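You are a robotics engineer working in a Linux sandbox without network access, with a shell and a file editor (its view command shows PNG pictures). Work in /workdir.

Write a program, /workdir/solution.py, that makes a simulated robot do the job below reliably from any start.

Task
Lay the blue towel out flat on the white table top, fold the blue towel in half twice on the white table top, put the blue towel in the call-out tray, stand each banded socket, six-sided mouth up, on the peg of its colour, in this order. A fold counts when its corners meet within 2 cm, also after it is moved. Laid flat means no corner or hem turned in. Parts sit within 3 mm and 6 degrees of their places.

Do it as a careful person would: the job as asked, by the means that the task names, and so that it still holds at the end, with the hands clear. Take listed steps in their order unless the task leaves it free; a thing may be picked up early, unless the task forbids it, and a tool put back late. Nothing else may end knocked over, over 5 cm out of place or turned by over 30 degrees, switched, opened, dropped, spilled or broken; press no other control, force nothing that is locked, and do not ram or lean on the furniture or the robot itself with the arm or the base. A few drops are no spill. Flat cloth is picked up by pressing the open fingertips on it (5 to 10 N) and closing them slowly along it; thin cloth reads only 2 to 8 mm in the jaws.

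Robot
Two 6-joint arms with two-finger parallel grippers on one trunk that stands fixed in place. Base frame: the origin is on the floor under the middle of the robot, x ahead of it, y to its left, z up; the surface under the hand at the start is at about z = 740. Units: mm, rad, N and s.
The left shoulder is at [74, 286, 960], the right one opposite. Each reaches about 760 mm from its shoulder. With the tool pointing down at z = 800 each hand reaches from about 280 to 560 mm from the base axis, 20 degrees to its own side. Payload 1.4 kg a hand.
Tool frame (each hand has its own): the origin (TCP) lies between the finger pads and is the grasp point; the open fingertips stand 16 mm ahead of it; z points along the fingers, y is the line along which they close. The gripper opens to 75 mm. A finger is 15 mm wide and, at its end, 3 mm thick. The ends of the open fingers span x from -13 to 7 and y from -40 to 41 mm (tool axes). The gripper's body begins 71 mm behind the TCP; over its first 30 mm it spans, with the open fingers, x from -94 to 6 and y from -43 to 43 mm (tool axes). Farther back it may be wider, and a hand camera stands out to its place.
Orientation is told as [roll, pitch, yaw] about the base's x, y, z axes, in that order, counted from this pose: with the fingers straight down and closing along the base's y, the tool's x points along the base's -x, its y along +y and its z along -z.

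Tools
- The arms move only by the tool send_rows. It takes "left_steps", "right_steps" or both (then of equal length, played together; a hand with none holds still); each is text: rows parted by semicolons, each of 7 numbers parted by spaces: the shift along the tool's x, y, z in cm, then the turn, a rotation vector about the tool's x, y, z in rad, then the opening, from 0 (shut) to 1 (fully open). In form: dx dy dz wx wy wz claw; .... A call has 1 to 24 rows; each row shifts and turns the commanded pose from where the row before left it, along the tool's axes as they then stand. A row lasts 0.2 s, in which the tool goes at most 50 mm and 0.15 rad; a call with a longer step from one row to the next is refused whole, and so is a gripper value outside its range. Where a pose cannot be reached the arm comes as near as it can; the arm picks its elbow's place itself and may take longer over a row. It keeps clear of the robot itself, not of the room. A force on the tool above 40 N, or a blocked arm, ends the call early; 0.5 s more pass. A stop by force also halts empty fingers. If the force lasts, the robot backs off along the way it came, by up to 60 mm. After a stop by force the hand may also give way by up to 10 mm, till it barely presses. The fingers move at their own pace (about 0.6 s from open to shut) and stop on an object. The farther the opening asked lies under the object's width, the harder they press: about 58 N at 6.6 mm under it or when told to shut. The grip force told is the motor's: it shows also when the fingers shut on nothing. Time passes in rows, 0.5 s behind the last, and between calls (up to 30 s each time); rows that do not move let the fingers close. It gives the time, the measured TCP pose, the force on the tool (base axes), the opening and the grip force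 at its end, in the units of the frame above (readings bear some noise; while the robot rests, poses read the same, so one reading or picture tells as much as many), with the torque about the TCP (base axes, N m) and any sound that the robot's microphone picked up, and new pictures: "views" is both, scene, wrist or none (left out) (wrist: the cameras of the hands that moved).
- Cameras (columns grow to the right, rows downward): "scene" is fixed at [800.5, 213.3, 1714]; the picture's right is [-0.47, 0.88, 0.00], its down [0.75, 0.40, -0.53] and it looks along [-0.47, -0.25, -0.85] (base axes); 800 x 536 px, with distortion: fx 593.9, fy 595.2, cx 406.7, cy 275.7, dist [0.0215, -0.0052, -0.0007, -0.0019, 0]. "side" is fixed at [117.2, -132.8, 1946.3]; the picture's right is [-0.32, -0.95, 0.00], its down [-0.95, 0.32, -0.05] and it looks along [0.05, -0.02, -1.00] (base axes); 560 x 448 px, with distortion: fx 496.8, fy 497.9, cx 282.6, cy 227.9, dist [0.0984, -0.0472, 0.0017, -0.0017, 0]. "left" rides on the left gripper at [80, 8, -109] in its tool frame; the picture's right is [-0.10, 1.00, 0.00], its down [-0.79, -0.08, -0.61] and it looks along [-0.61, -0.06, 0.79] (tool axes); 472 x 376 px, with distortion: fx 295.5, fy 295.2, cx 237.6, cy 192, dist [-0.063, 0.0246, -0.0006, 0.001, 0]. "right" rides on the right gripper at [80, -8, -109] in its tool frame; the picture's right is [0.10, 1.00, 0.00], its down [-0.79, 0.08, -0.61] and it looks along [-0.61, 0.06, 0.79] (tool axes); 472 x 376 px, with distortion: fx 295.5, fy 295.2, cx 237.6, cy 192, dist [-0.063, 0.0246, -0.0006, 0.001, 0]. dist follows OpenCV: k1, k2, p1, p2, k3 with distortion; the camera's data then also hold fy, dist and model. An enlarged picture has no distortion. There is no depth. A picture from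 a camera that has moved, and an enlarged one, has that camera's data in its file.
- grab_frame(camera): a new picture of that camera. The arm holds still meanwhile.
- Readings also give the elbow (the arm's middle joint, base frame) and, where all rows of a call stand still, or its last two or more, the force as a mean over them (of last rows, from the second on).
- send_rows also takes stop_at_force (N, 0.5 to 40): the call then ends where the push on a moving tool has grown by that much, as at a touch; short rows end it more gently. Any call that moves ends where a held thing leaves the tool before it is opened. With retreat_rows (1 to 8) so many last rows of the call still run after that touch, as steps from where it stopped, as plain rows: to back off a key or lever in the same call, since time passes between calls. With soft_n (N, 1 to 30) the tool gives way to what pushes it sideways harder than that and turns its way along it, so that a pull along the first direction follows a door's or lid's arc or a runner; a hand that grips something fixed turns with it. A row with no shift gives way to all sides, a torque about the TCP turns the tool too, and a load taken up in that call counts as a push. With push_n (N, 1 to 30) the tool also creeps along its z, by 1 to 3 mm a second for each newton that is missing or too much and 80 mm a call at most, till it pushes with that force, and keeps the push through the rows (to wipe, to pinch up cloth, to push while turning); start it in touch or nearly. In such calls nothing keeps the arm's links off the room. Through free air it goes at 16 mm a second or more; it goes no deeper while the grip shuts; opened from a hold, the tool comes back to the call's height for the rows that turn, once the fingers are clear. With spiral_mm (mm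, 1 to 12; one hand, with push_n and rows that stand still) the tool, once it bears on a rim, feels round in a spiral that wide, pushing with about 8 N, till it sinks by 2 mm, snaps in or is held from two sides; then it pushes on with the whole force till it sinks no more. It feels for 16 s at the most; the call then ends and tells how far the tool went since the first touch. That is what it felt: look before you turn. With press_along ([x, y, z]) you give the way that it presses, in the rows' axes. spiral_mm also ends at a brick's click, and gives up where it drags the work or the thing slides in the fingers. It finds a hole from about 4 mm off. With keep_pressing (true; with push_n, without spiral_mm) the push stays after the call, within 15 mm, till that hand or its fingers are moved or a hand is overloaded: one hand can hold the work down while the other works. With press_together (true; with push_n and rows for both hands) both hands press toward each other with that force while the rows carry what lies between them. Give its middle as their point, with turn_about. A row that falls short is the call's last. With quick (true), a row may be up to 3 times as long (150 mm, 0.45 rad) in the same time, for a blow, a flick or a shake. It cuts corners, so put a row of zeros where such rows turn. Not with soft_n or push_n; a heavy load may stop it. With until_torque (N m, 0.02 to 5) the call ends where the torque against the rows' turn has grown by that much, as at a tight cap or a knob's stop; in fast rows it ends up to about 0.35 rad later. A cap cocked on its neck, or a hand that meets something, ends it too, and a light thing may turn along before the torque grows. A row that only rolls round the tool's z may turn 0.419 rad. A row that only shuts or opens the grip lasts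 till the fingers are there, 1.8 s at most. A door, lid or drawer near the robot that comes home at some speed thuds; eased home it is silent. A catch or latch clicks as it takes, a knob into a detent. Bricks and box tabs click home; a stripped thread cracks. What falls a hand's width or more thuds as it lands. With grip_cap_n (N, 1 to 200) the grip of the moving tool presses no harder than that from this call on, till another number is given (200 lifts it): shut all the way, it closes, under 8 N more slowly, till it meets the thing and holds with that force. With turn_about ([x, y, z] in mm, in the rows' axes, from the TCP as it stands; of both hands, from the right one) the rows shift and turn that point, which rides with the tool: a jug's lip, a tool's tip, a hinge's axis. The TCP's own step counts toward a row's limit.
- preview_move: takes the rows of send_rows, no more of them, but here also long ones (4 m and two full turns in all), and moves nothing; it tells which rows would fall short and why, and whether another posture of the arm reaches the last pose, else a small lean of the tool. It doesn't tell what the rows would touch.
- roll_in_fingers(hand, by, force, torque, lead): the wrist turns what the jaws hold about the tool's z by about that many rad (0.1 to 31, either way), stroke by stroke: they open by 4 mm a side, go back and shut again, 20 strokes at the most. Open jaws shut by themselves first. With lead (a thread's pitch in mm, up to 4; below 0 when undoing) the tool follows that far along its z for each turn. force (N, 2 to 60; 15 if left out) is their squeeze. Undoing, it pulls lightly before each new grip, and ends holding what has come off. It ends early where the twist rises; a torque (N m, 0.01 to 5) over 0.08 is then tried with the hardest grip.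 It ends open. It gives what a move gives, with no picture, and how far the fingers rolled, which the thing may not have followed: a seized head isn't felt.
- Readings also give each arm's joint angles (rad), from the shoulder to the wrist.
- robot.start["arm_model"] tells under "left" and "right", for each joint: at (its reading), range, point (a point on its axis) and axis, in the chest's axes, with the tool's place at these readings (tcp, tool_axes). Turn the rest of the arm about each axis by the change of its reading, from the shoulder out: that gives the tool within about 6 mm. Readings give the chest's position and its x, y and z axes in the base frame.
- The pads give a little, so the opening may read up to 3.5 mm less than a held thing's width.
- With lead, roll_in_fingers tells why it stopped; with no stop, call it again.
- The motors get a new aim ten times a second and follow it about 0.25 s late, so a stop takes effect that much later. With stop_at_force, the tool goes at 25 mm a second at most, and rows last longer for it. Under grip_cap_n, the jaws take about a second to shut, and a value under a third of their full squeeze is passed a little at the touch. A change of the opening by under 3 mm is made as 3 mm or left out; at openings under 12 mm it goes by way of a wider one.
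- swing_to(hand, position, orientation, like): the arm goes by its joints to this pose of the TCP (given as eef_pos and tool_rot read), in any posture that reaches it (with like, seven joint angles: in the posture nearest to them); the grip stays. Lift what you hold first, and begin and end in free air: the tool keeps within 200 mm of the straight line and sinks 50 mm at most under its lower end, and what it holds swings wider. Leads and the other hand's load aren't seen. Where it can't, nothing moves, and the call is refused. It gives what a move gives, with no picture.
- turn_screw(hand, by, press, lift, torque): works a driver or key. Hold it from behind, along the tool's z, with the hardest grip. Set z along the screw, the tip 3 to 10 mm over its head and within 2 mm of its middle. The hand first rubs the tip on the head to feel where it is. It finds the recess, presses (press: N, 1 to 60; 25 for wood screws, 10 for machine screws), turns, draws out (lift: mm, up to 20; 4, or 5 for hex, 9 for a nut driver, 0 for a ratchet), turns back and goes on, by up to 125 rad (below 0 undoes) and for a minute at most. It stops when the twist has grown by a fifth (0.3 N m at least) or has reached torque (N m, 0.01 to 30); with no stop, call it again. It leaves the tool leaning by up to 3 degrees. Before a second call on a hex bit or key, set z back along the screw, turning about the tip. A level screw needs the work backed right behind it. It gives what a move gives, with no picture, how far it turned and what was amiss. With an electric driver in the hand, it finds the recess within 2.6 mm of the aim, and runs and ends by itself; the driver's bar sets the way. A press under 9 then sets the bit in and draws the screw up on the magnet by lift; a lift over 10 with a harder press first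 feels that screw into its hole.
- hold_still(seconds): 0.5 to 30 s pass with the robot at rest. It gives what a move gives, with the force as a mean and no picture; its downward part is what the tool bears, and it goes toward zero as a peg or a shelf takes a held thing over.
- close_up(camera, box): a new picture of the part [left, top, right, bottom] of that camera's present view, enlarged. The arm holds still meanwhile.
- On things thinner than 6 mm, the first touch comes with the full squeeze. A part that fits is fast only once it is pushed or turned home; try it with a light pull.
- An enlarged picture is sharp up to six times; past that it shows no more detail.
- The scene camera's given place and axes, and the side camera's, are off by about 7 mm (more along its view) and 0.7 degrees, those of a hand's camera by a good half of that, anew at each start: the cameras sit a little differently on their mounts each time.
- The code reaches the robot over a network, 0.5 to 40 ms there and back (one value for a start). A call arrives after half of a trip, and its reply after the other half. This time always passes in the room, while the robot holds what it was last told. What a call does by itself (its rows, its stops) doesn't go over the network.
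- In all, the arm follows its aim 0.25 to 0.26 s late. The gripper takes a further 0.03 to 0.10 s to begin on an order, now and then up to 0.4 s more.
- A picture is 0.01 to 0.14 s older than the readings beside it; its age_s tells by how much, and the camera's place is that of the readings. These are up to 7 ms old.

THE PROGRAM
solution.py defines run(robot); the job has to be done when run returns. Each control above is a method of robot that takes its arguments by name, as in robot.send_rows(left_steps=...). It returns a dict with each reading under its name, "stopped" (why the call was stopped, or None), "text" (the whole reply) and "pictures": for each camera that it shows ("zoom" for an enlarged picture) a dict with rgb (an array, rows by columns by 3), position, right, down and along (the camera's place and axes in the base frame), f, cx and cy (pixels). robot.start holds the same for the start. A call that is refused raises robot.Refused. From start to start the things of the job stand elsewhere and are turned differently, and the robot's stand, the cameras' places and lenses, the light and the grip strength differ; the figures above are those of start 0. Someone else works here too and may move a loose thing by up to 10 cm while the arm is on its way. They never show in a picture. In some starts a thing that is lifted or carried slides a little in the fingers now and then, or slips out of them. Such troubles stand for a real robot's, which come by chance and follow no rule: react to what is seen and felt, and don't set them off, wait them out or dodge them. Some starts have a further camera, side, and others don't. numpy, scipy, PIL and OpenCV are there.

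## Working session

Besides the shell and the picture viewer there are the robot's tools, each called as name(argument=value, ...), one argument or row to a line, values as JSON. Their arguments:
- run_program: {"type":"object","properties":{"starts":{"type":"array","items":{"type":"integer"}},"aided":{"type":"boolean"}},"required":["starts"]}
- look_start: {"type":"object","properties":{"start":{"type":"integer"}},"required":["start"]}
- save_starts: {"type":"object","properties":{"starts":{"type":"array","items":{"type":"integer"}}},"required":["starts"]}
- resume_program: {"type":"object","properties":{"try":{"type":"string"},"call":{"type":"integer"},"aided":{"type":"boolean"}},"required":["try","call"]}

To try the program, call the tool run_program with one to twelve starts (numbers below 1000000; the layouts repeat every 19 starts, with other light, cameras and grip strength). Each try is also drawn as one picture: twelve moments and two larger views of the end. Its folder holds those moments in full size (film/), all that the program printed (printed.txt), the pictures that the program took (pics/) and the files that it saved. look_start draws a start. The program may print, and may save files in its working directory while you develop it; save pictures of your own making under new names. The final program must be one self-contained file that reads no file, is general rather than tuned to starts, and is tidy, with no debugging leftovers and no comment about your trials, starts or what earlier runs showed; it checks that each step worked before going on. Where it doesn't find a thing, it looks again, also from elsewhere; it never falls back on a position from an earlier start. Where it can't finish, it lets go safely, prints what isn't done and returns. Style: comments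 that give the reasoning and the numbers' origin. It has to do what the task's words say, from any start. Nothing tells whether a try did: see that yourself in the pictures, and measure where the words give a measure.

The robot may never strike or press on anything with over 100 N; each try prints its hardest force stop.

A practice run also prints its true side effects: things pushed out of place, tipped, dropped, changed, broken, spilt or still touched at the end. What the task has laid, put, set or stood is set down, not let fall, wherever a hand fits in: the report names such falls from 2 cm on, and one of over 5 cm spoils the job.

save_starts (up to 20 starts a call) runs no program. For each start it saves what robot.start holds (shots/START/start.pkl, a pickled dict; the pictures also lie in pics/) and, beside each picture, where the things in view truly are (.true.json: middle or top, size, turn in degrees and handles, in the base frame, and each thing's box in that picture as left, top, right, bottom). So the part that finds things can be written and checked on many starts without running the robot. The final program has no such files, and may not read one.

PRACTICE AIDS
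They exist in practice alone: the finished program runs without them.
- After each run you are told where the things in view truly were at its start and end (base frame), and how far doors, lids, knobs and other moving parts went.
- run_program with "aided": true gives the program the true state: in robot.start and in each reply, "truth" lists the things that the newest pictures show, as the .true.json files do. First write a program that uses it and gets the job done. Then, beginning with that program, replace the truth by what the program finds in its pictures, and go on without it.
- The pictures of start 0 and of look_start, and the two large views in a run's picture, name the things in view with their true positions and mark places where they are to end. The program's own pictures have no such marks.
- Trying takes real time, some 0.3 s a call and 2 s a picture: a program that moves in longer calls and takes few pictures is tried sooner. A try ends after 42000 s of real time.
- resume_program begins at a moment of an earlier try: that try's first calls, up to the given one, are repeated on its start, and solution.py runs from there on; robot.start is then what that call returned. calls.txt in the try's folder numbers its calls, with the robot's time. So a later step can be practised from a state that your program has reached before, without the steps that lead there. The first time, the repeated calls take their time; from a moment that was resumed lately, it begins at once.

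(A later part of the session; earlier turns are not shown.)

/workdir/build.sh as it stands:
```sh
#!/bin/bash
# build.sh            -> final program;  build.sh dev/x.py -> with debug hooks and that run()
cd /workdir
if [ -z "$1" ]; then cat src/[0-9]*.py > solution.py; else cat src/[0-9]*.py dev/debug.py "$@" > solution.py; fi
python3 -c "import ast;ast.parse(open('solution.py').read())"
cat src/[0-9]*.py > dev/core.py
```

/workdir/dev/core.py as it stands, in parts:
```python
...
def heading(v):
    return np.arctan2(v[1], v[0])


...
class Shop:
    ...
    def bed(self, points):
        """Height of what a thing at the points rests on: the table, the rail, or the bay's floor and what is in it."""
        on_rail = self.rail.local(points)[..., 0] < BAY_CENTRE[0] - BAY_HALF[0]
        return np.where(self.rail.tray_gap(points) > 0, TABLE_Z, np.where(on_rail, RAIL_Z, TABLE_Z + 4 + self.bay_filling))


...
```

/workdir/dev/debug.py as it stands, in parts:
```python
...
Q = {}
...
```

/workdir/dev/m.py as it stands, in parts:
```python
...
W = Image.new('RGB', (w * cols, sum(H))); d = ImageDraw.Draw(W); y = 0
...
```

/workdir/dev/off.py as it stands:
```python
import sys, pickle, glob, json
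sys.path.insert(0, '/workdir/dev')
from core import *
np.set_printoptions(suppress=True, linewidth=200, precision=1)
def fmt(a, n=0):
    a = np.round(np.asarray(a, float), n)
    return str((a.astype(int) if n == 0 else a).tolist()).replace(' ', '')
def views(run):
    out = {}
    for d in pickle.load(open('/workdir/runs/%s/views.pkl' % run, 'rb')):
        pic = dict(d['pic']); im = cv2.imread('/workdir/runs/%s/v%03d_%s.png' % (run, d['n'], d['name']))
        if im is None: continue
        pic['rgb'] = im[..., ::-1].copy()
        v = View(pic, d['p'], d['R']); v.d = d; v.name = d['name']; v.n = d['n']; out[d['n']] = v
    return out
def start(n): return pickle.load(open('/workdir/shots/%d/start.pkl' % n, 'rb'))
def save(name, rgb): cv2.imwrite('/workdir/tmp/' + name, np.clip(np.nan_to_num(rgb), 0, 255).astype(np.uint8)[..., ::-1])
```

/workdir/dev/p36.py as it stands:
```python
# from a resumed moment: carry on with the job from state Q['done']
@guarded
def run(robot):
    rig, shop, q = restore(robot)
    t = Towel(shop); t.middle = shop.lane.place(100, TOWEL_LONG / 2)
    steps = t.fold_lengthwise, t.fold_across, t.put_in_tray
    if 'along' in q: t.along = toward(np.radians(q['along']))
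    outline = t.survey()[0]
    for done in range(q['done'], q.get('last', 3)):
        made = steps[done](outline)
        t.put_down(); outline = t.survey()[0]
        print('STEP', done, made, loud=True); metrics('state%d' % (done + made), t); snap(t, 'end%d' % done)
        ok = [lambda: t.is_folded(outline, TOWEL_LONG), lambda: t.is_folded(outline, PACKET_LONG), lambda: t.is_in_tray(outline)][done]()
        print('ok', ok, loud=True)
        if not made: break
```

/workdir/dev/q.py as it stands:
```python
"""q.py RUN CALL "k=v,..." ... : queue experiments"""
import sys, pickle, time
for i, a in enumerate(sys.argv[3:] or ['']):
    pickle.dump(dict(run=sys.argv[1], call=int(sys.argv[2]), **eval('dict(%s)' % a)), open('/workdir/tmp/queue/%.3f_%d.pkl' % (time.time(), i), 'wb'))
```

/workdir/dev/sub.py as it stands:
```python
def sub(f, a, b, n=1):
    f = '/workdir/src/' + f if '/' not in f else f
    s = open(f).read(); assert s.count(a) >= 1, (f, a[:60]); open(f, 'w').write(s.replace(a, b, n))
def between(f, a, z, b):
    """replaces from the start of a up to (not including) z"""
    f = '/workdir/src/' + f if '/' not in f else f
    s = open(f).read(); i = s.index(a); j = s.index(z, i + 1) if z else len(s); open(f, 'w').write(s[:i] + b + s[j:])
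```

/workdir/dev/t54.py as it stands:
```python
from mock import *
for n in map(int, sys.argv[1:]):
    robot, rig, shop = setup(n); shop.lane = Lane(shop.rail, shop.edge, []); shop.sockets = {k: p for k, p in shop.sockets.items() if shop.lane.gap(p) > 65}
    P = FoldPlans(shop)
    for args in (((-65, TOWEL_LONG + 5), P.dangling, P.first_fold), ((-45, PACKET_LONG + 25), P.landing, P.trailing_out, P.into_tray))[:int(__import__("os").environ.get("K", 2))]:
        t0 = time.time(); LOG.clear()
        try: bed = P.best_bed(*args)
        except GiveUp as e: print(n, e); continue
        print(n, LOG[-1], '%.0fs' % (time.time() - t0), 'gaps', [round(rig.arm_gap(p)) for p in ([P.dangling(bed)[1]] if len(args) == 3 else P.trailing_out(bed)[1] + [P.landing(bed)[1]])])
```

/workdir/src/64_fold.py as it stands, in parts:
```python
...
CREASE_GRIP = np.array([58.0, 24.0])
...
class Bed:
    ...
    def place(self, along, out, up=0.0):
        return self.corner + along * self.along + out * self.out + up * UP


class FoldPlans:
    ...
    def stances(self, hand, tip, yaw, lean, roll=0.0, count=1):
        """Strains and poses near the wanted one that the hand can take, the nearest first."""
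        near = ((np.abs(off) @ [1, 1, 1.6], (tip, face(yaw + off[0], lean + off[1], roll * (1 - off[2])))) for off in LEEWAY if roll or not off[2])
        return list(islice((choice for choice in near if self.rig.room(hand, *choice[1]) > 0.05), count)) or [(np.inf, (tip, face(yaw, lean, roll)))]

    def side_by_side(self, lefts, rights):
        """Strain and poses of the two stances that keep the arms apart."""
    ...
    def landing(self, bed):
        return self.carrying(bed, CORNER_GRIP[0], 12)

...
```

resume_program(
  try="065_start7",
  call=150,
  aided=true,
)

```text
start 7: the program ran to its end; ended at 444 s after 89 calls; force stops 0; side effects: none; picture: runs/093_start7/film.png
truly, at the start (base frame, mm): blue towel middle [397.0, -260.0, 768.0], its own corners [[517.0, -193.0, 741.0], [432.0, -250.0, 741.0], [251.0, -316.0, 741.0], [350.0, -186.0, 741.0]], 20% lying open; white table top top [304.0, -474.0, 740.0], turned 45.0 degrees; call-out tray top [678.0, -70.0, 744.0], turned -135.0 degrees; red banded socket middle [430.0, 8.0, 755.0], turned -157.0 degrees; blue banded socket middle [424.0, -40.0, 755.0], turned -175.0 degrees; green banded socket middle [297.0, -60.0, 755.0], turned 97.0 degrees; yellow banded socket middle [515.0, 65.0, 755.0], turned 95.0 degrees; purple banded socket middle [566.0, 163.0, 755.0], turned -68.0 degrees; orange banded socket middle [576.0, 218.0, 755.0], turned 37.0 degrees; white banded socket middle [487.0, 116.0, 755.0], turned -174.0 degrees; black banded socket middle [262.0, -85.0, 755.0], turned -33.0 degrees; pink banded socket middle [656.0, 210.0, 755.0], turned -67.0 degrees
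truly, at the end (base frame, mm): blue towel middle [311.0, -281.0, 754.0], its own corners [[297.0, -144.0, 741.0], [329.0, -201.0, 741.0], [444.0, -179.0, 741.0], [353.0, -311.0, 744.0]], 35% lying open; white table top top [304.0, -474.0, 740.0], turned 45.0 degrees; call-out tray top [678.0, -70.0, 744.0], turned -135.0 degrees; red banded socket middle [430.0, 8.0, 755.0], turned -157.0 degrees; blue banded socket middle [424.0, -40.0, 755.0], turned -175.0 degrees; green banded socket middle [297.0, -60.0, 755.0], turned 97.0 degrees; yellow banded socket middle [515.0, 65.0, 755.0], turned 95.0 degrees; purple banded socket middle [566.0, 163.0, 755.0], turned -68.0 degrees; orange banded socket middle [576.0, 218.0, 755.0], turned 37.0 degrees; white banded socket middle [487.0, 116.0, 755.0], turned -174.0 degrees; black banded socket middle [262.0, -85.0, 755.0], turned -33.0 degrees; pink banded socket middle [656.0, 210.0, 755.0], turned -67.0 degrees; folded orange t-shirt middle [-190.0, -785.0, 769.0], turned -134.0 degrees; folded orange t-shirt middle [-174.0, -793.0, 749.0], turned -136.0 degrees
EXP {'run': '065_start7', 'call': 150, 'done': 0, 'last': 2, 'loud': True}
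STEP 0 True
RES state1 t348 #174 open 0.51 d01 7 d23 5 d03 438 d12 437 d02 443 d13 432
ok True
SNAP scooped 186 [[432,148,1],[425,151,3],[-1,153,2],[4,154,1]] r[61,33,30] o2.0 gap 530
SNAP dangling 189 [[381,132,1],[375,135,3],[11,102,29],[20,49,14]] l[-32,118,102] o75.1 r[67,59,150] o2.0 gap 130
SNAP round 194 [[381,132,1],[375,135,3],[11,102,29],[20,49,14]] l[23,102,70] o75.1 r[67,59,150] o2.0 gap 94
SNAP taken 201 [[381,132,1],[375,135,3],[16,112,32],[19,51,14]] l[24,102,69] o1.7 r[67,60,150] o2.0 gap 95
SNAP way0 203 [[390,108,1],[383,111,3],[47,122,50],[20,34,1]] l[53,91,68] o1.7 r[86,-5,69] o2.0 gap 68
SNAP way1 205 [[353,106,1],[346,106,3],[83,125,193],[59,-31,48]] l[70,90,200] o1.7 r[95,-8,184] o2.0 gap 75
SNAP way2 207 [[93,-8,54],[151,1,62],[85,126,445],[43,-17,299]] l[68,95,449] o1.7 r[92,-10,431] o2.0 gap 119
SNAP way3 209 [[-54,22,53],[10,31,58],[-35,158,449],[-84,22,297]] l[-51,124,451] o1.7 r[-30,25,431] o2.0 gap 105
SNAP way4 211 [[-41,26,19],[25,32,25],[-33,159,406],[-75,13,263]] l[-48,125,411] o1.7 r[-26,25,398] o2.0 gap 107
SNAP way5 213 [[-20,29,1],[56,47,1],[33,157,361],[-14,6,222]] l[17,125,366] o1.7 r[38,23,353] o2.0 gap 108
SNAP way6 215 [[-8,23,1],[58,46,1],[130,154,289],[79,3,152]] l[114,123,292] o1.7 r[132,23,278] o2.0 gap 112
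SNAP way7 217 [[-5,23,1],[59,46,1],[209,161,208],[167,63,76]] l[205,127,213] o1.7 r[226,26,197] o2.0 gap 77
SNAP at145 219 [[-5,23,1],[59,46,1],[164,158,140],[154,47,4]] l[151,124,148] o1.7 r[175,26,138] o2.0 gap 80
SNAP at90 221 [[-4,23,1],[59,46,1],[96,157,72],[157,42,4]] l[90,124,87] o1.7 r[120,23,86] o2.0 gap 77
SNAP at50 223 [[-8,19,1],[53,44,1],[49,157,37],[152,48,4]] l[44,124,51] o1.7 r[74,26,55] o2.0 gap 67
SNAP at12 228 [[-14,15,1],[45,42,1],[33,159,1],[160,51,6]] l[28,126,14] o1.7 r[56,24,21] o2.0 gap 70
STEP 1 True
RES state2 t443 #238 open 0.35 d01 65 d23 160 d03 176 d12 117 d02 151 d13 113
SNAP end1 239 [[-14,15,1],[45,42,1],[33,158,1],[157,56,4]]  gap 640
ok False
```

```bash
cd /workdir/runs/093_start7; ls v*.png | tr '\n' ' '; cat ../../dev/m.py; python3 ../../dev/m.py /tmp/o.png 3 520 v189_scene.png v191_left.png v192_right.png v194_scene.png v195_left.png v201_scene.png
```

```text
v151_scene.png v152_side.png v156_left.png v159_right.png v173_scene.png v174_side.png v175_scene.png v179_right.png v186_scene.png v189_scene.png v191_left.png v192_right.png v194_scene.png v196_left.png v199_left.png v200_right.png v201_scene.png v203_scene.png v205_scene.png v207_scene.png v209_scene.png v211_scene.png v213_scene.png v215_scene.png v217_scene.png v219_scene.png v221_scene.png v223_scene.png v225_left.png v226_right.png v228_scene.png v237_scene.png v238_side.png v239_scene.png #!/usr/bin/env python3
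"""montage: m.py out cols width files..."""
import sys, os
from PIL import Image, ImageDraw
out, cols, w = sys.argv[1], int(sys.argv[2]), int(sys.argv[3])
ims = [(f, Image.open(f).convert('RGB')) for f in sys.argv[4:]]
ims = [(f, i.resize((w, int(i.height * w / i.width)), Image.LANCZOS)) for f, i in ims]
rows = [ims[k:k + cols] for k in range(0, len(ims), cols)]
H = [max(i.height for _, i in r) for r in rows]
W = Image.new('RGB', (w * cols, sum(H))); d = ImageDraw.Draw(W); y = 0
for r, h in zip(rows, H):
    for k, (f, i) in enumerate(r):
        W.paste(i, (k * w, y)); t = os.path.basename(f)[:-4]
        d.rectangle([k * w, y, k * w + 6 * len(t) + 4, y + 11], fill=(0, 0, 0)); d.text((k * w + 2, y), t, fill=(255, 255, 0))
    y += h
W.save(out)Traceback (most recent call last):
  File "/workdir/runs/093_start7/../../dev/m.py", line 6, in <module>
    ims = [(f, Image.open(f).convert('RGB')) for f in sys.argv[4:]]
               ~~~~~~~~~~^^^
    fp = builtins.open(filename, "rb")
FileNotFoundError: [Errno 2] No such file or directory: 'v195_left.png'
```

```bash
cd /workdir/runs/093_start7; python3 ../../dev/m.py /tmp/o.png 3 520 v189_scene.png v191_left.png v192_right.png v194_scene.png v196_left.png v201_scene.png
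```

```text
(no output)
```

View /tmp/o.png

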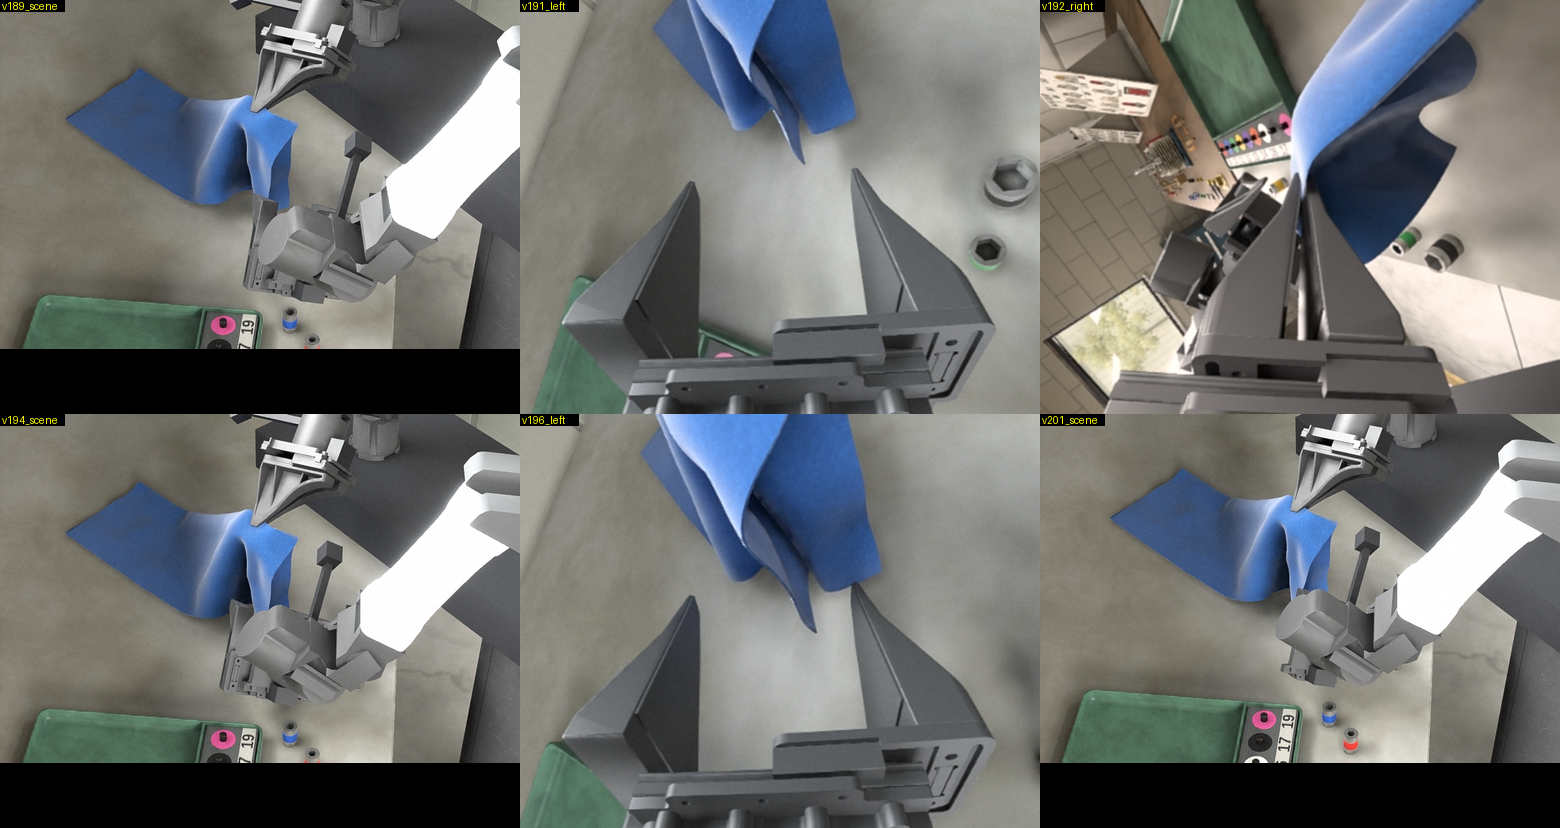

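```bash
cd /workdir; for r in runs/08[3-9]* runs/090*; do echo $r; grep -E "SNAP|EXP" $r/log.txt | cut -c1-150 | head -7; done
```

```text
n 1 evening
runs/083_start10
EXP {'run': '078_start10', 'call': 230, 'done': 1, 'last': 2}
SNAP pinched1 242     towel [[366,-228,747],[368,-231,741],[364,-644,741],[368,-632,744]] 0.48 top 769.0 apart ['13', '416']
SNAP pinched1up 244     towel [[366,-228,747],[368,-231,741],[364,-644,741],[368,-632,744]] 0.48 top 772.0 apart ['13', '416']
SNAP pinched1off 247     towel [[366,-227,747],[368,-230,741],[367,-649,741],[371,-637,744]] 0.49 top 769.0 apart ['13', '422']
SNAP pinched 257     towel [[398,-260,747],[382,-245,741],[387,-626,741],[394,-604,742]] 0.44 top 802.0 apart ['23', '380']
SNAP hung 260     towel [[338,-232,891],[338,-258,861],[350,-266,862],[360,-263,890]] 0.08 top 1090.0 apart ['30', '46']
SNAP clamped 267     towel [[306,-222,892],[305,-248,860],[315,-251,859],[312,-240,890]] 0.08 top 1090.0 apart ['19', '45']
runs/084_start7
EXP {'run': '065_start7', 'call': 175, 'k': 0.5}
SNAP scooped 188 max 439 [[-5,-13,1],[-11,-8,3],[-443,0,2],[-437,0,1]] hand [-402,-80,26] o3.8
SNAP up 190 max 395 [[-9,-11,1],[-17,-5,3],[-400,-35,58],[-400,-46,41]] hand [-342,-78,115] o3.8
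SNAP apex 192 max 246 [[-9,-11,1],[-17,-5,3],[-206,21,144],[-215,7,112]] hand [-219,-69,168] o3.8
SNAP over 194 max 73 [[-9,-11,1],[-17,-5,3],[-42,-74,4],[-56,-52,3]] hand [-35,-69,59] o3.8
SNAP down 196 max 84 [[-9,-11,1],[-17,-5,3],[-52,-81,3],[-56,-47,3]] hand [-28,-80,16] o3.8
SNAP end 201 max 84 [[-9,-12,1],[-17,-6,3],[-52,-82,3],[-56,-47,3]] hand [-23,-285,213] o75.1
runs/085_start10
EXP {'run': '078_start10', 'call': 230, 'k': 0.5}
SNAP scooped 243 max 442 [[-443,-2,3],[-437,-3,1],[-1,-9,1],[-13,-5,4]] hand [-410,-89,28] o8.7
SNAP up 245 max 394 [[-389,-19,57],[-396,-30,48],[-5,-7,1],[-17,-3,4]] hand [-348,-82,116] o4.2
SNAP apex 247 max 294 [[-236,23,140],[-269,7,129],[-5,-7,1],[-17,-3,4]] hand [-224,-71,169] o4.5
SNAP over 249 max 64 [[-40,-60,3],[-53,-34,3],[-5,-7,1],[-17,-3,4]] hand [-41,-78,59] o4.2
SNAP down 251 max 63 [[-40,-59,3],[-52,-36,3],[-5,-7,1],[-17,-3,3]] hand [-38,-85,16] o4.2
SNAP end 256 max 63 [[-39,-59,4],[-52,-35,3],[-5,-7,1],[-17,-3,4]] hand [-94,-335,212] o74.7
runs/086_start7
EXP {'run': '065_start7', 'call': 175, 'o': 45, 'deep': 30, 'lands': [(80, 115), (50, 115, 1.45), (110, 130)]}
SNAP scooped 188 max 435 [[1,-5,1],[-5,0,3],[-434,11,2],[-429,10,1]] hand [-404,-113,26] o2.3
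SNAP apex 190 max 240 [[-1,-4,1],[-7,1,3],[-212,15,78],[-231,2,69]] hand [-217,-80,170] o2.3
SNAP over0 192 max 72 [[-1,-4,1],[-7,1,3],[-44,-61,4],[-33,-23,5]] hand [-38,-33,112] o2.3
SNAP down0 194 max 68 [[0,-5,1],[-7,0,5],[-40,-59,3],[-32,-24,4]] hand [-26,-114,15] o2.3
SNAP over1 196 max 79 [[0,-5,1],[-7,0,3],[-59,-57,4],[-33,-27,4]] hand [-48,-101,56] o2.3
SNAP down1 198 max 77 [[0,-6,1],[-7,0,3],[-54,-60,3],[-32,-29,4]] hand [-29,-113,15] o2.3
runs/087_start10
EXP {'run': '078_start10', 'call': 230, 'o': 55, 'deep': 40, 't': 5, 'lands': [(110, 130, 1.4), (80, 115), (50, 100, 1.45)]}
SNAP scooped 243 max 444 [[-441,-17,7],[-436,-17,1],[3,-5,1],[-10,-1,3]] hand [-405,-139,26] o2.1
SNAP apex 245 max 343 [[-305,-57,121],[-326,-71,77],[2,-5,1],[-10,-1,4]] hand [-227,-74,169] o2.1
SNAP over0 247 max 53 [[12,28,20],[-20,40,18],[3,-5,1],[-10,-1,4]] hand [-42,5,130] o2.1
SNAP down0 249 max 40 [[20,11,1],[-19,19,3],[3,-7,1],[-9,-3,3]] hand [-37,-107,15] o2.4
SNAP over1 251 max 38 [[3,-19,4],[-20,11,3],[3,-7,1],[-9,-3,3]] hand [-47,-29,112] o2.4
SNAP down1 253 max 49 [[8,-16,1],[-11,28,8],[4,-7,1],[-9,-4,3]] hand [-40,-106,13] o2.4
runs/088_start7
EXP {'run': '065_start7', 'call': 175, 'poses': [(216, 30, 180, 45, 0.9), (216, 30, 180, 85, 0.9), (216, 30, 180, 85, 1.3), (170, 30, 150, 85, 1.3), (
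SNAP scooped 187 tip [425,40,28] ear [[8,120,-27],[1,122,-25]] hd [-4,-1] rest [[1,148,2],[5,147,1]] o2.3
SNAP apex 189 tip [266,26,155] ear [[22,66,-108],[9,64,-108]] hd [-19,-8] rest [[6,153,2],[10,152,1]] o2.3
SNAP [216.0,30.0,180.0,45.0,0.9] 192 tip [214,31,179] ear [[-46,44,-107],[-47,29,-108]] hd [46,58] rest [[10,155,2],[15,153,1]] o2.3
SNAP [216.0,30.0,180.0,85.0,0.9] 195 tip [232,32,165] ear [[-48,22,-116],[-53,11,-111]] hd [65,79] rest [[10,155,2],[15,153,1]] o2.3
SNAP [216.0,30.0,180.0,85.0,1.3] 198 tip [255,34,118] ear [[-66,12,-96],[-73,-2,-96]] hd [80,92] rest [[10,155,2],[15,153,1]] o2.3
SNAP [170.0,30.0,150.0,85.0,1.3] 201 tip [182,20,123] ear [[-37,55,-108],[-53,40,-102]] hd [34,53] rest [[10,155,2],[15,153,1]] o2.3
runs/089_start7
EXP {'run': '065_start7', 'call': 150, 'done': 0, 'last': 2, 'loud': True}
SNAP end0 176     towel [[488,-579,741],[490,-573,742],[454,-139,743],[454,-144,741]] 0.52 top 756.0 apart ['6', '441']
SNAP up 188 [[131,7,101],[179,29,73],[21,149,3],[25,148,1]] r[216,30,185] o2.3 gap 631
SNAP before 193 [[134,5,101],[179,30,73],[21,149,3],[25,148,1]] l[122,54,113] o75.1 r[216,30,185] o2.3 gap 136
SNAP astride 197 [[180,-7,95],[179,30,73],[21,149,3],[25,148,1]] l[192,32,76] o75.1 r[216,30,185] o2.3 gap 84
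SNAP taken 201 [[192,29,91],[176,34,73],[22,149,3],[25,148,1]] l[191,32,73] o2.9 r[216,30,185] o2.3 gap 85
SNAP at145 203 [[154,101,153],[147,125,150],[21,148,3],[25,148,1]] l[159,123,148] o2.6 r[153,25,154] o2.3 gap 84
runs/090_start7
EXP {'run': '065_start7', 'call': 150, 'trials': [(35, 0.96, 2, 6), (35, 0.96, 1, 6), (28, 0.96, 4, 6), (35, 0.8, 2, 10)]}
SNAP up 187 [[64,32,-107],[62,37,-104]] apart 6 l [832,513,25] o75.1 g0 ro2.9
SNAP shut 193 [[95,20,-94],[88,21,-94]] apart 6 l [15,4,-35] o2.9 g6 ro2.9
SNAP slid 196 [[105,-1,-91],[95,6,-96]] apart 13 l [40,-5,-56] o2.9 g6 ro2.9
SNAP held 199 [[105,-1,-91],[95,6,-96]] apart 13 l [39,-5,-55] o2.6 g54 ro2.9
SNAP up 204 [[91,9,-100],[74,16,-108]] apart 20 l [174,1,-23] o75.1 g0 ro2.9
SNAP shut 209 [[92,17,-97],[79,20,-104]] apart 15 l [18,3,-32] o2.9 g6 ro2.9
```

```bash
cd /workdir/dev
cat > /tmp/e.py <<'EOF'
from sub import *
between('64_fold.py', "        right = bed.place(CREASE_GRIP[0] + 8, 60, Q", "    def landing(self, bed):", '''        right = np.array([CREASE_GRIP[0] + 20, 75, Q.get('zr', 170)])
        return self.side_by_side(self.stances('left', bed.place(*(right + Q.get('dl', (-36, 0, -88)))), heading(bed.along) - 0.2, 1.15, 0.45 - np.pi, 25),
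                                 self.stances('right', bed.place(*right), heading(-bed.along), Q.get('rl', 0.7), 0, 25))

''')
EOF
PYTHONPATH=. python3 /tmp/e.py; cd ..; ./build.sh dev/p36.py; cd dev; K=1 python3 t54.py 0 7 5 11; python3 q.py 065_start7 150 "done=0,last=2,loud=True"
```

```text
0 bed 0.53 [279,-193,740] -85 [0.19,0.33] 1s gaps [103]
7 bed 0.44 [265,-187,740] -85 [0.19,0.25] 3s gaps [103]
5 bed 0.53 [285,-190,740] -85 [0.19,0.33] 3s gaps [103]
11 bed 0.00 [275,100,740] -85 [0.0,0.0] 5s gaps [111]
```

resume_program(
  try="065_start7",
  call=150,
  aided=true,
)

```text
start 7: the program ran to its end; ended at 419 s after 61 calls; force stops 1, the hardest at 40 N; side effects: none; picture: runs/094_start7/film.png
truly, at the start (base frame, mm): blue towel middle [397.0, -260.0, 768.0], its own corners [[517.0, -193.0, 741.0], [432.0, -250.0, 741.0], [251.0, -316.0, 741.0], [350.0, -186.0, 741.0]], 20% lying open; white table top top [304.0, -474.0, 740.0], turned 45.0 degrees; call-out tray top [678.0, -70.0, 744.0], turned -135.0 degrees; red banded socket middle [430.0, 8.0, 755.0], turned -157.0 degrees; blue banded socket middle [424.0, -40.0, 755.0], turned -175.0 degrees; green banded socket middle [297.0, -60.0, 755.0], turned 97.0 degrees; yellow banded socket middle [515.0, 65.0, 755.0], turned 95.0 degrees; purple banded socket middle [566.0, 163.0, 755.0], turned -68.0 degrees; orange banded socket middle [576.0, 218.0, 755.0], turned 37.0 degrees; white banded socket middle [487.0, 116.0, 755.0], turned -174.0 degrees; black banded socket middle [262.0, -85.0, 755.0], turned -33.0 degrees; pink banded socket middle [656.0, 210.0, 755.0], turned -67.0 degrees
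truly, at the end (base frame, mm): blue towel middle [277.0, -492.0, 749.0], its own corners [[369.0, -513.0, 741.0], [370.0, -508.0, 743.0], [300.0, -478.0, 755.0], [302.0, -477.0, 756.0]], 23% lying open; white table top top [304.0, -474.0, 740.0], turned 45.0 degrees; call-out tray top [678.0, -70.0, 744.0], turned -135.0 degrees; red banded socket middle [430.0, 8.0, 755.0], turned -157.0 degrees; blue banded socket middle [424.0, -40.0, 755.0], turned -175.0 degrees; green banded socket middle [297.0, -60.0, 755.0], turned 97.0 degrees; yellow banded socket middle [515.0, 65.0, 755.0], turned 95.0 degrees; purple banded socket middle [566.0, 163.0, 755.0], turned -68.0 degrees; orange banded socket middle [576.0, 218.0, 755.0], turned 37.0 degrees; white banded socket middle [487.0, 116.0, 755.0], turned -174.0 degrees; black banded socket middle [262.0, -85.0, 755.0], turned -33.0 degrees; pink banded socket middle [656.0, 210.0, 755.0], turned -67.0 degrees; folded orange t-shirt middle [-190.0, -785.0, 769.0], turned -134.0 degrees; folded orange t-shirt middle [-174.0, -793.0, 749.0], turned -136.0 degrees
EXP {'run': '065_start7', 'call': 150, 'done': 0, 'last': 2, 'loud': True}
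STEP 0 True
RES state1 t343 #174 open 0.52 d01 8 d23 5 d03 438 d12 436 d02 443 d13 431
ok True
SNAP scooped 186 [[432,149,1],[426,151,3],[-3,141,3],[2,142,1]] r[60,19,30] o2.0 gap 526
SNAP dangling 189 [[391,140,1],[385,142,3],[31,43,45],[61,34,42]] l[-20,87,110] o75.1 r[79,77,171] o2.0 gap 133
SNAP round 194 [[391,140,1],[385,142,3],[41,38,44],[54,28,44]] l[41,74,83] o75.1 r[79,77,171] o2.0 gap 103
STEP 1 False
RES state1 t418 #210 open 0.23 d01 5 d23 2 d03 78 d12 77 d02 79 d13 76
SNAP end1 211 [[350,78,1],[345,80,3],[309,13,15],[308,15,16]]  gap 640
ok False
```

```bash
cd /workdir/runs/094_start7; grep -A12 "SNAP dangling" log.txt | cut -c1-170; python3 ../../dev/m.py /tmp/o.png 3 520 v189_scene.png v191_left.png v192_right.png v194_scene.png v196_left.png v199_left.png
```

```text
SNAP dangling 189 [[391,140,1],[385,142,3],[31,43,45],[61,34,42]] l[-20,87,110] o75.1 r[79,77,171] o2.0 gap 133
  #193 t392 r7 l [339,-205,823] F[-2,3,3] o75.1 g0 
SNAP round 194 [[391,140,1],[385,142,3],[41,38,44],[54,28,44]] l[41,74,83] o75.1 r[79,77,171] o2.0 gap 103
  #197 t395 r5 l [340,-205,823] F[0,1,-1] o0.0 g42 
  #201 t402 r24 l [96,544,942] F[-1,-3,-1] o74.8 g0 
  #202 t402 r1 l [53,559,950] F[0,-6,-3] o74.8 g0 
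  #203 t408 r24 r [258,-508,799] F[2,-2,0] o2.0 g54 
  #204 t410 r3 r [216,-574,758] F[0,0,2] o2.0 g54 
  #205 t411 r2 r [215,-574,758] F[0,0,-1] o47.6 g0 
  #206 t412 r3 r [213,-572,807] F[0,0,-1] o47.6 g0 
  #207 t417 r24 r [58,-562,946] F[1,-3,2] o74.5 g0 
  #208 t418 r1 r [51,-560,948] F[0,4,-2] o74.5 g0 
survey at 210 2
```

View /tmp/o.png

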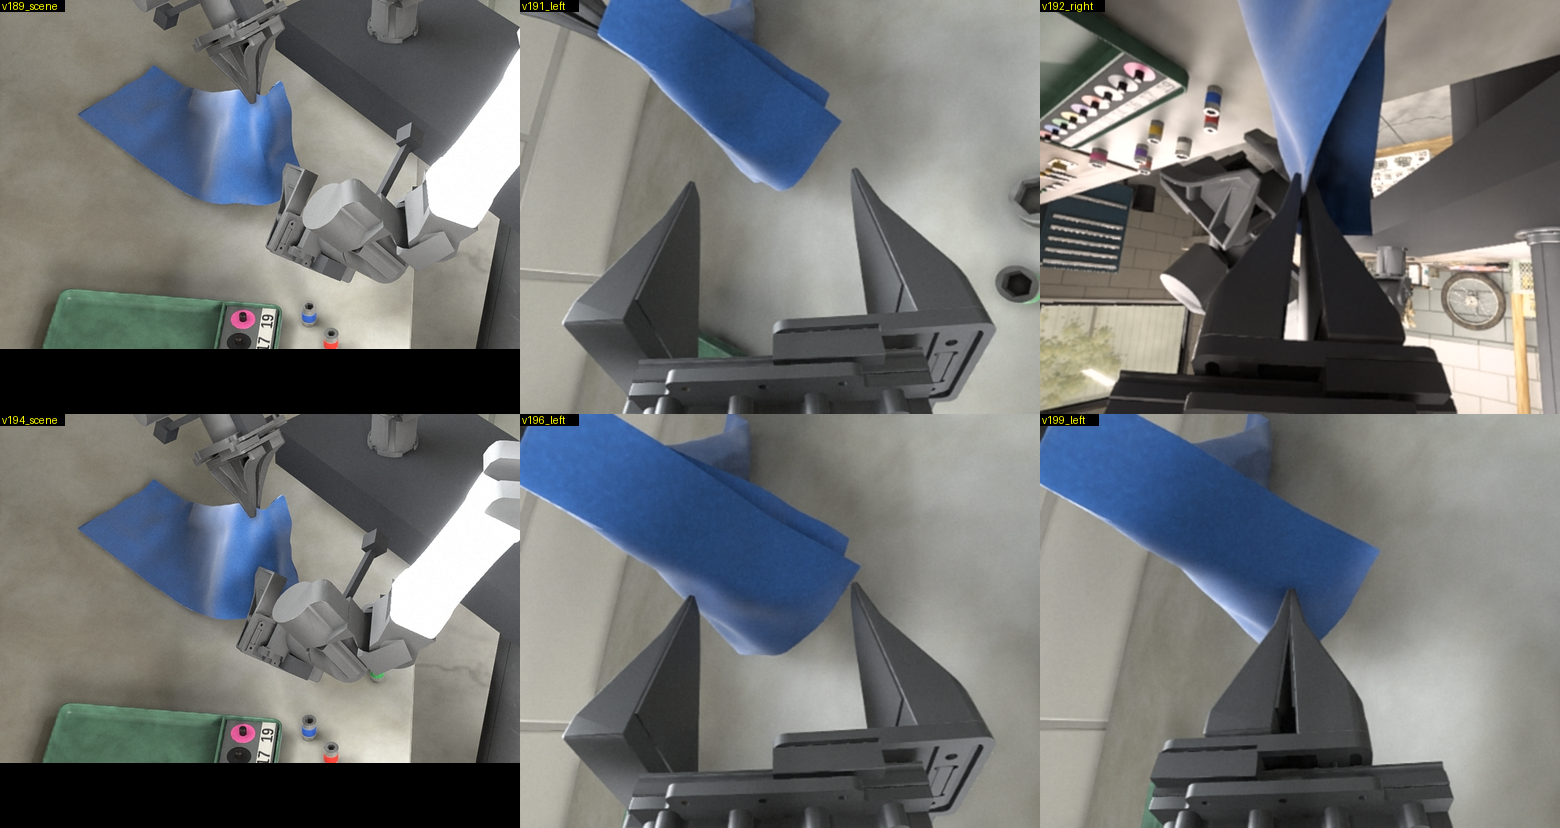

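```bash
cd /workdir/dev
grep -E "SNAP (sco|ramp|under)" ../runs/092_start7/log.txt ../runs/091_start7/log.txt -h | cut -c1-150; ls ../runs/092_start7/v*left.png | xargs -n1 basename | tr '\n' ' '; cat t59.py
```

```text
SNAP scooped 187 [[436,143,1],[430,148,3],[1,150,2],[4,148,1]] r[58,29,30] o2.0 gap 542
SNAP ramp 192 [[429,135,1],[424,141,3],[-8,132,2],[-4,132,1]] l[-53,112,66] o75.1 r[60,56,88] o2.0 gap 146
SNAP under 194 [[429,135,1],[424,141,3],[-8,132,2],[-4,132,1]] l[-8,75,20] o36.0 r[61,56,88] o2.0 gap 107
SNAP under 198 [[429,135,1],[423,141,3],[3,121,1],[9,120,1]] l[36,78,17] o36.0 r[61,56,88] o2.0 gap 79
SNAP under 202 [[429,135,1],[423,141,3],[9,135,1],[14,133,1]] l[38,105,18] o36.0 r[60,56,88] o2.0 gap 69
SNAP scooped 187 [[435,141,1],[430,144,3],[1,155,2],[5,154,1]] r[59,31,29] o2.3 gap 509
SNAP ramp 190 [[435,138,1],[430,142,3],[0,151,2],[5,150,1]] l[-64,112,70] o40.0 r[61,47,63] o2.3 gap 143
SNAP under 196 [[435,138,1],[430,142,3],[4,148,2],[9,148,1]] l[38,107,22] o40.0 r[61,47,62] o2.3 gap 60
v156_left.png v191_left.png v196_left.png v200_left.png v204_left.png v207_left.png from off import *
run = sys.argv[1]; V = views(run)
l = [x for x in open('/workdir/runs/%s/log.txt' % run) if x.startswith('fold2')][0].split()
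bed = Bed(eval(l[1]), toward(np.radians(float(l[2])))); A = np.array([bed.along, bed.out, UP]); ims = []
for arg in sys.argv[2:]:
    n, a = map(int, arg.split(':')); view = V[n]
    P = bed.corner + a * bed.along + np.arange(0, 170, .5)[None, :, None] * bed.out + np.arange(130, -5, -.5)[:, None, None] * UP
    im = cv2.resize(np.nan_to_num(view.sample(P)).astype(np.uint8), None, fx=1.5, fy=1.5)
    for o in range(0, 170, 20): cv2.line(im, (o * 3, 0), (o * 3, 460), (255, 255, 0), 1); cv2.putText(im, str(o), (o * 3, 12), 0, .4, (255, 255, 0))
    for z in range(0, 130, 20): cv2.line(im, (0, (130 - z) * 3), (680, (130 - z) * 3), (255, 255, 0), 1); cv2.putText(im, str(z), (0, (130 - z) * 3), 0, .4, (255, 255, 0))
    ims.append(im); print(n, fmt(A @ (view.p - bed.corner)))
cv2.imwrite('/tmp/o.png', np.hstack(ims)[..., ::-1])
```

```bash
cd /workdir/dev; python3 t59.py 092_start7 191:-5 196:-5; cd ../runs/092_start7; python3 ../../dev/m.py /tmp/o2.png 3 460 v191_left.png v200_left.png v204_left.png; python3 -c "
from PIL import Image
a=Image.open('/tmp/o.png');b=Image.open('/tmp/o2.png');W=Image.new('RGB',(1380,a.height+b.height));W.paste(a,(0,0));W.paste(b,(0,a.height));W.save('/tmp/o.png')"
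```

```text
191 [-187,72,144]
196 [-142,37,98]
```

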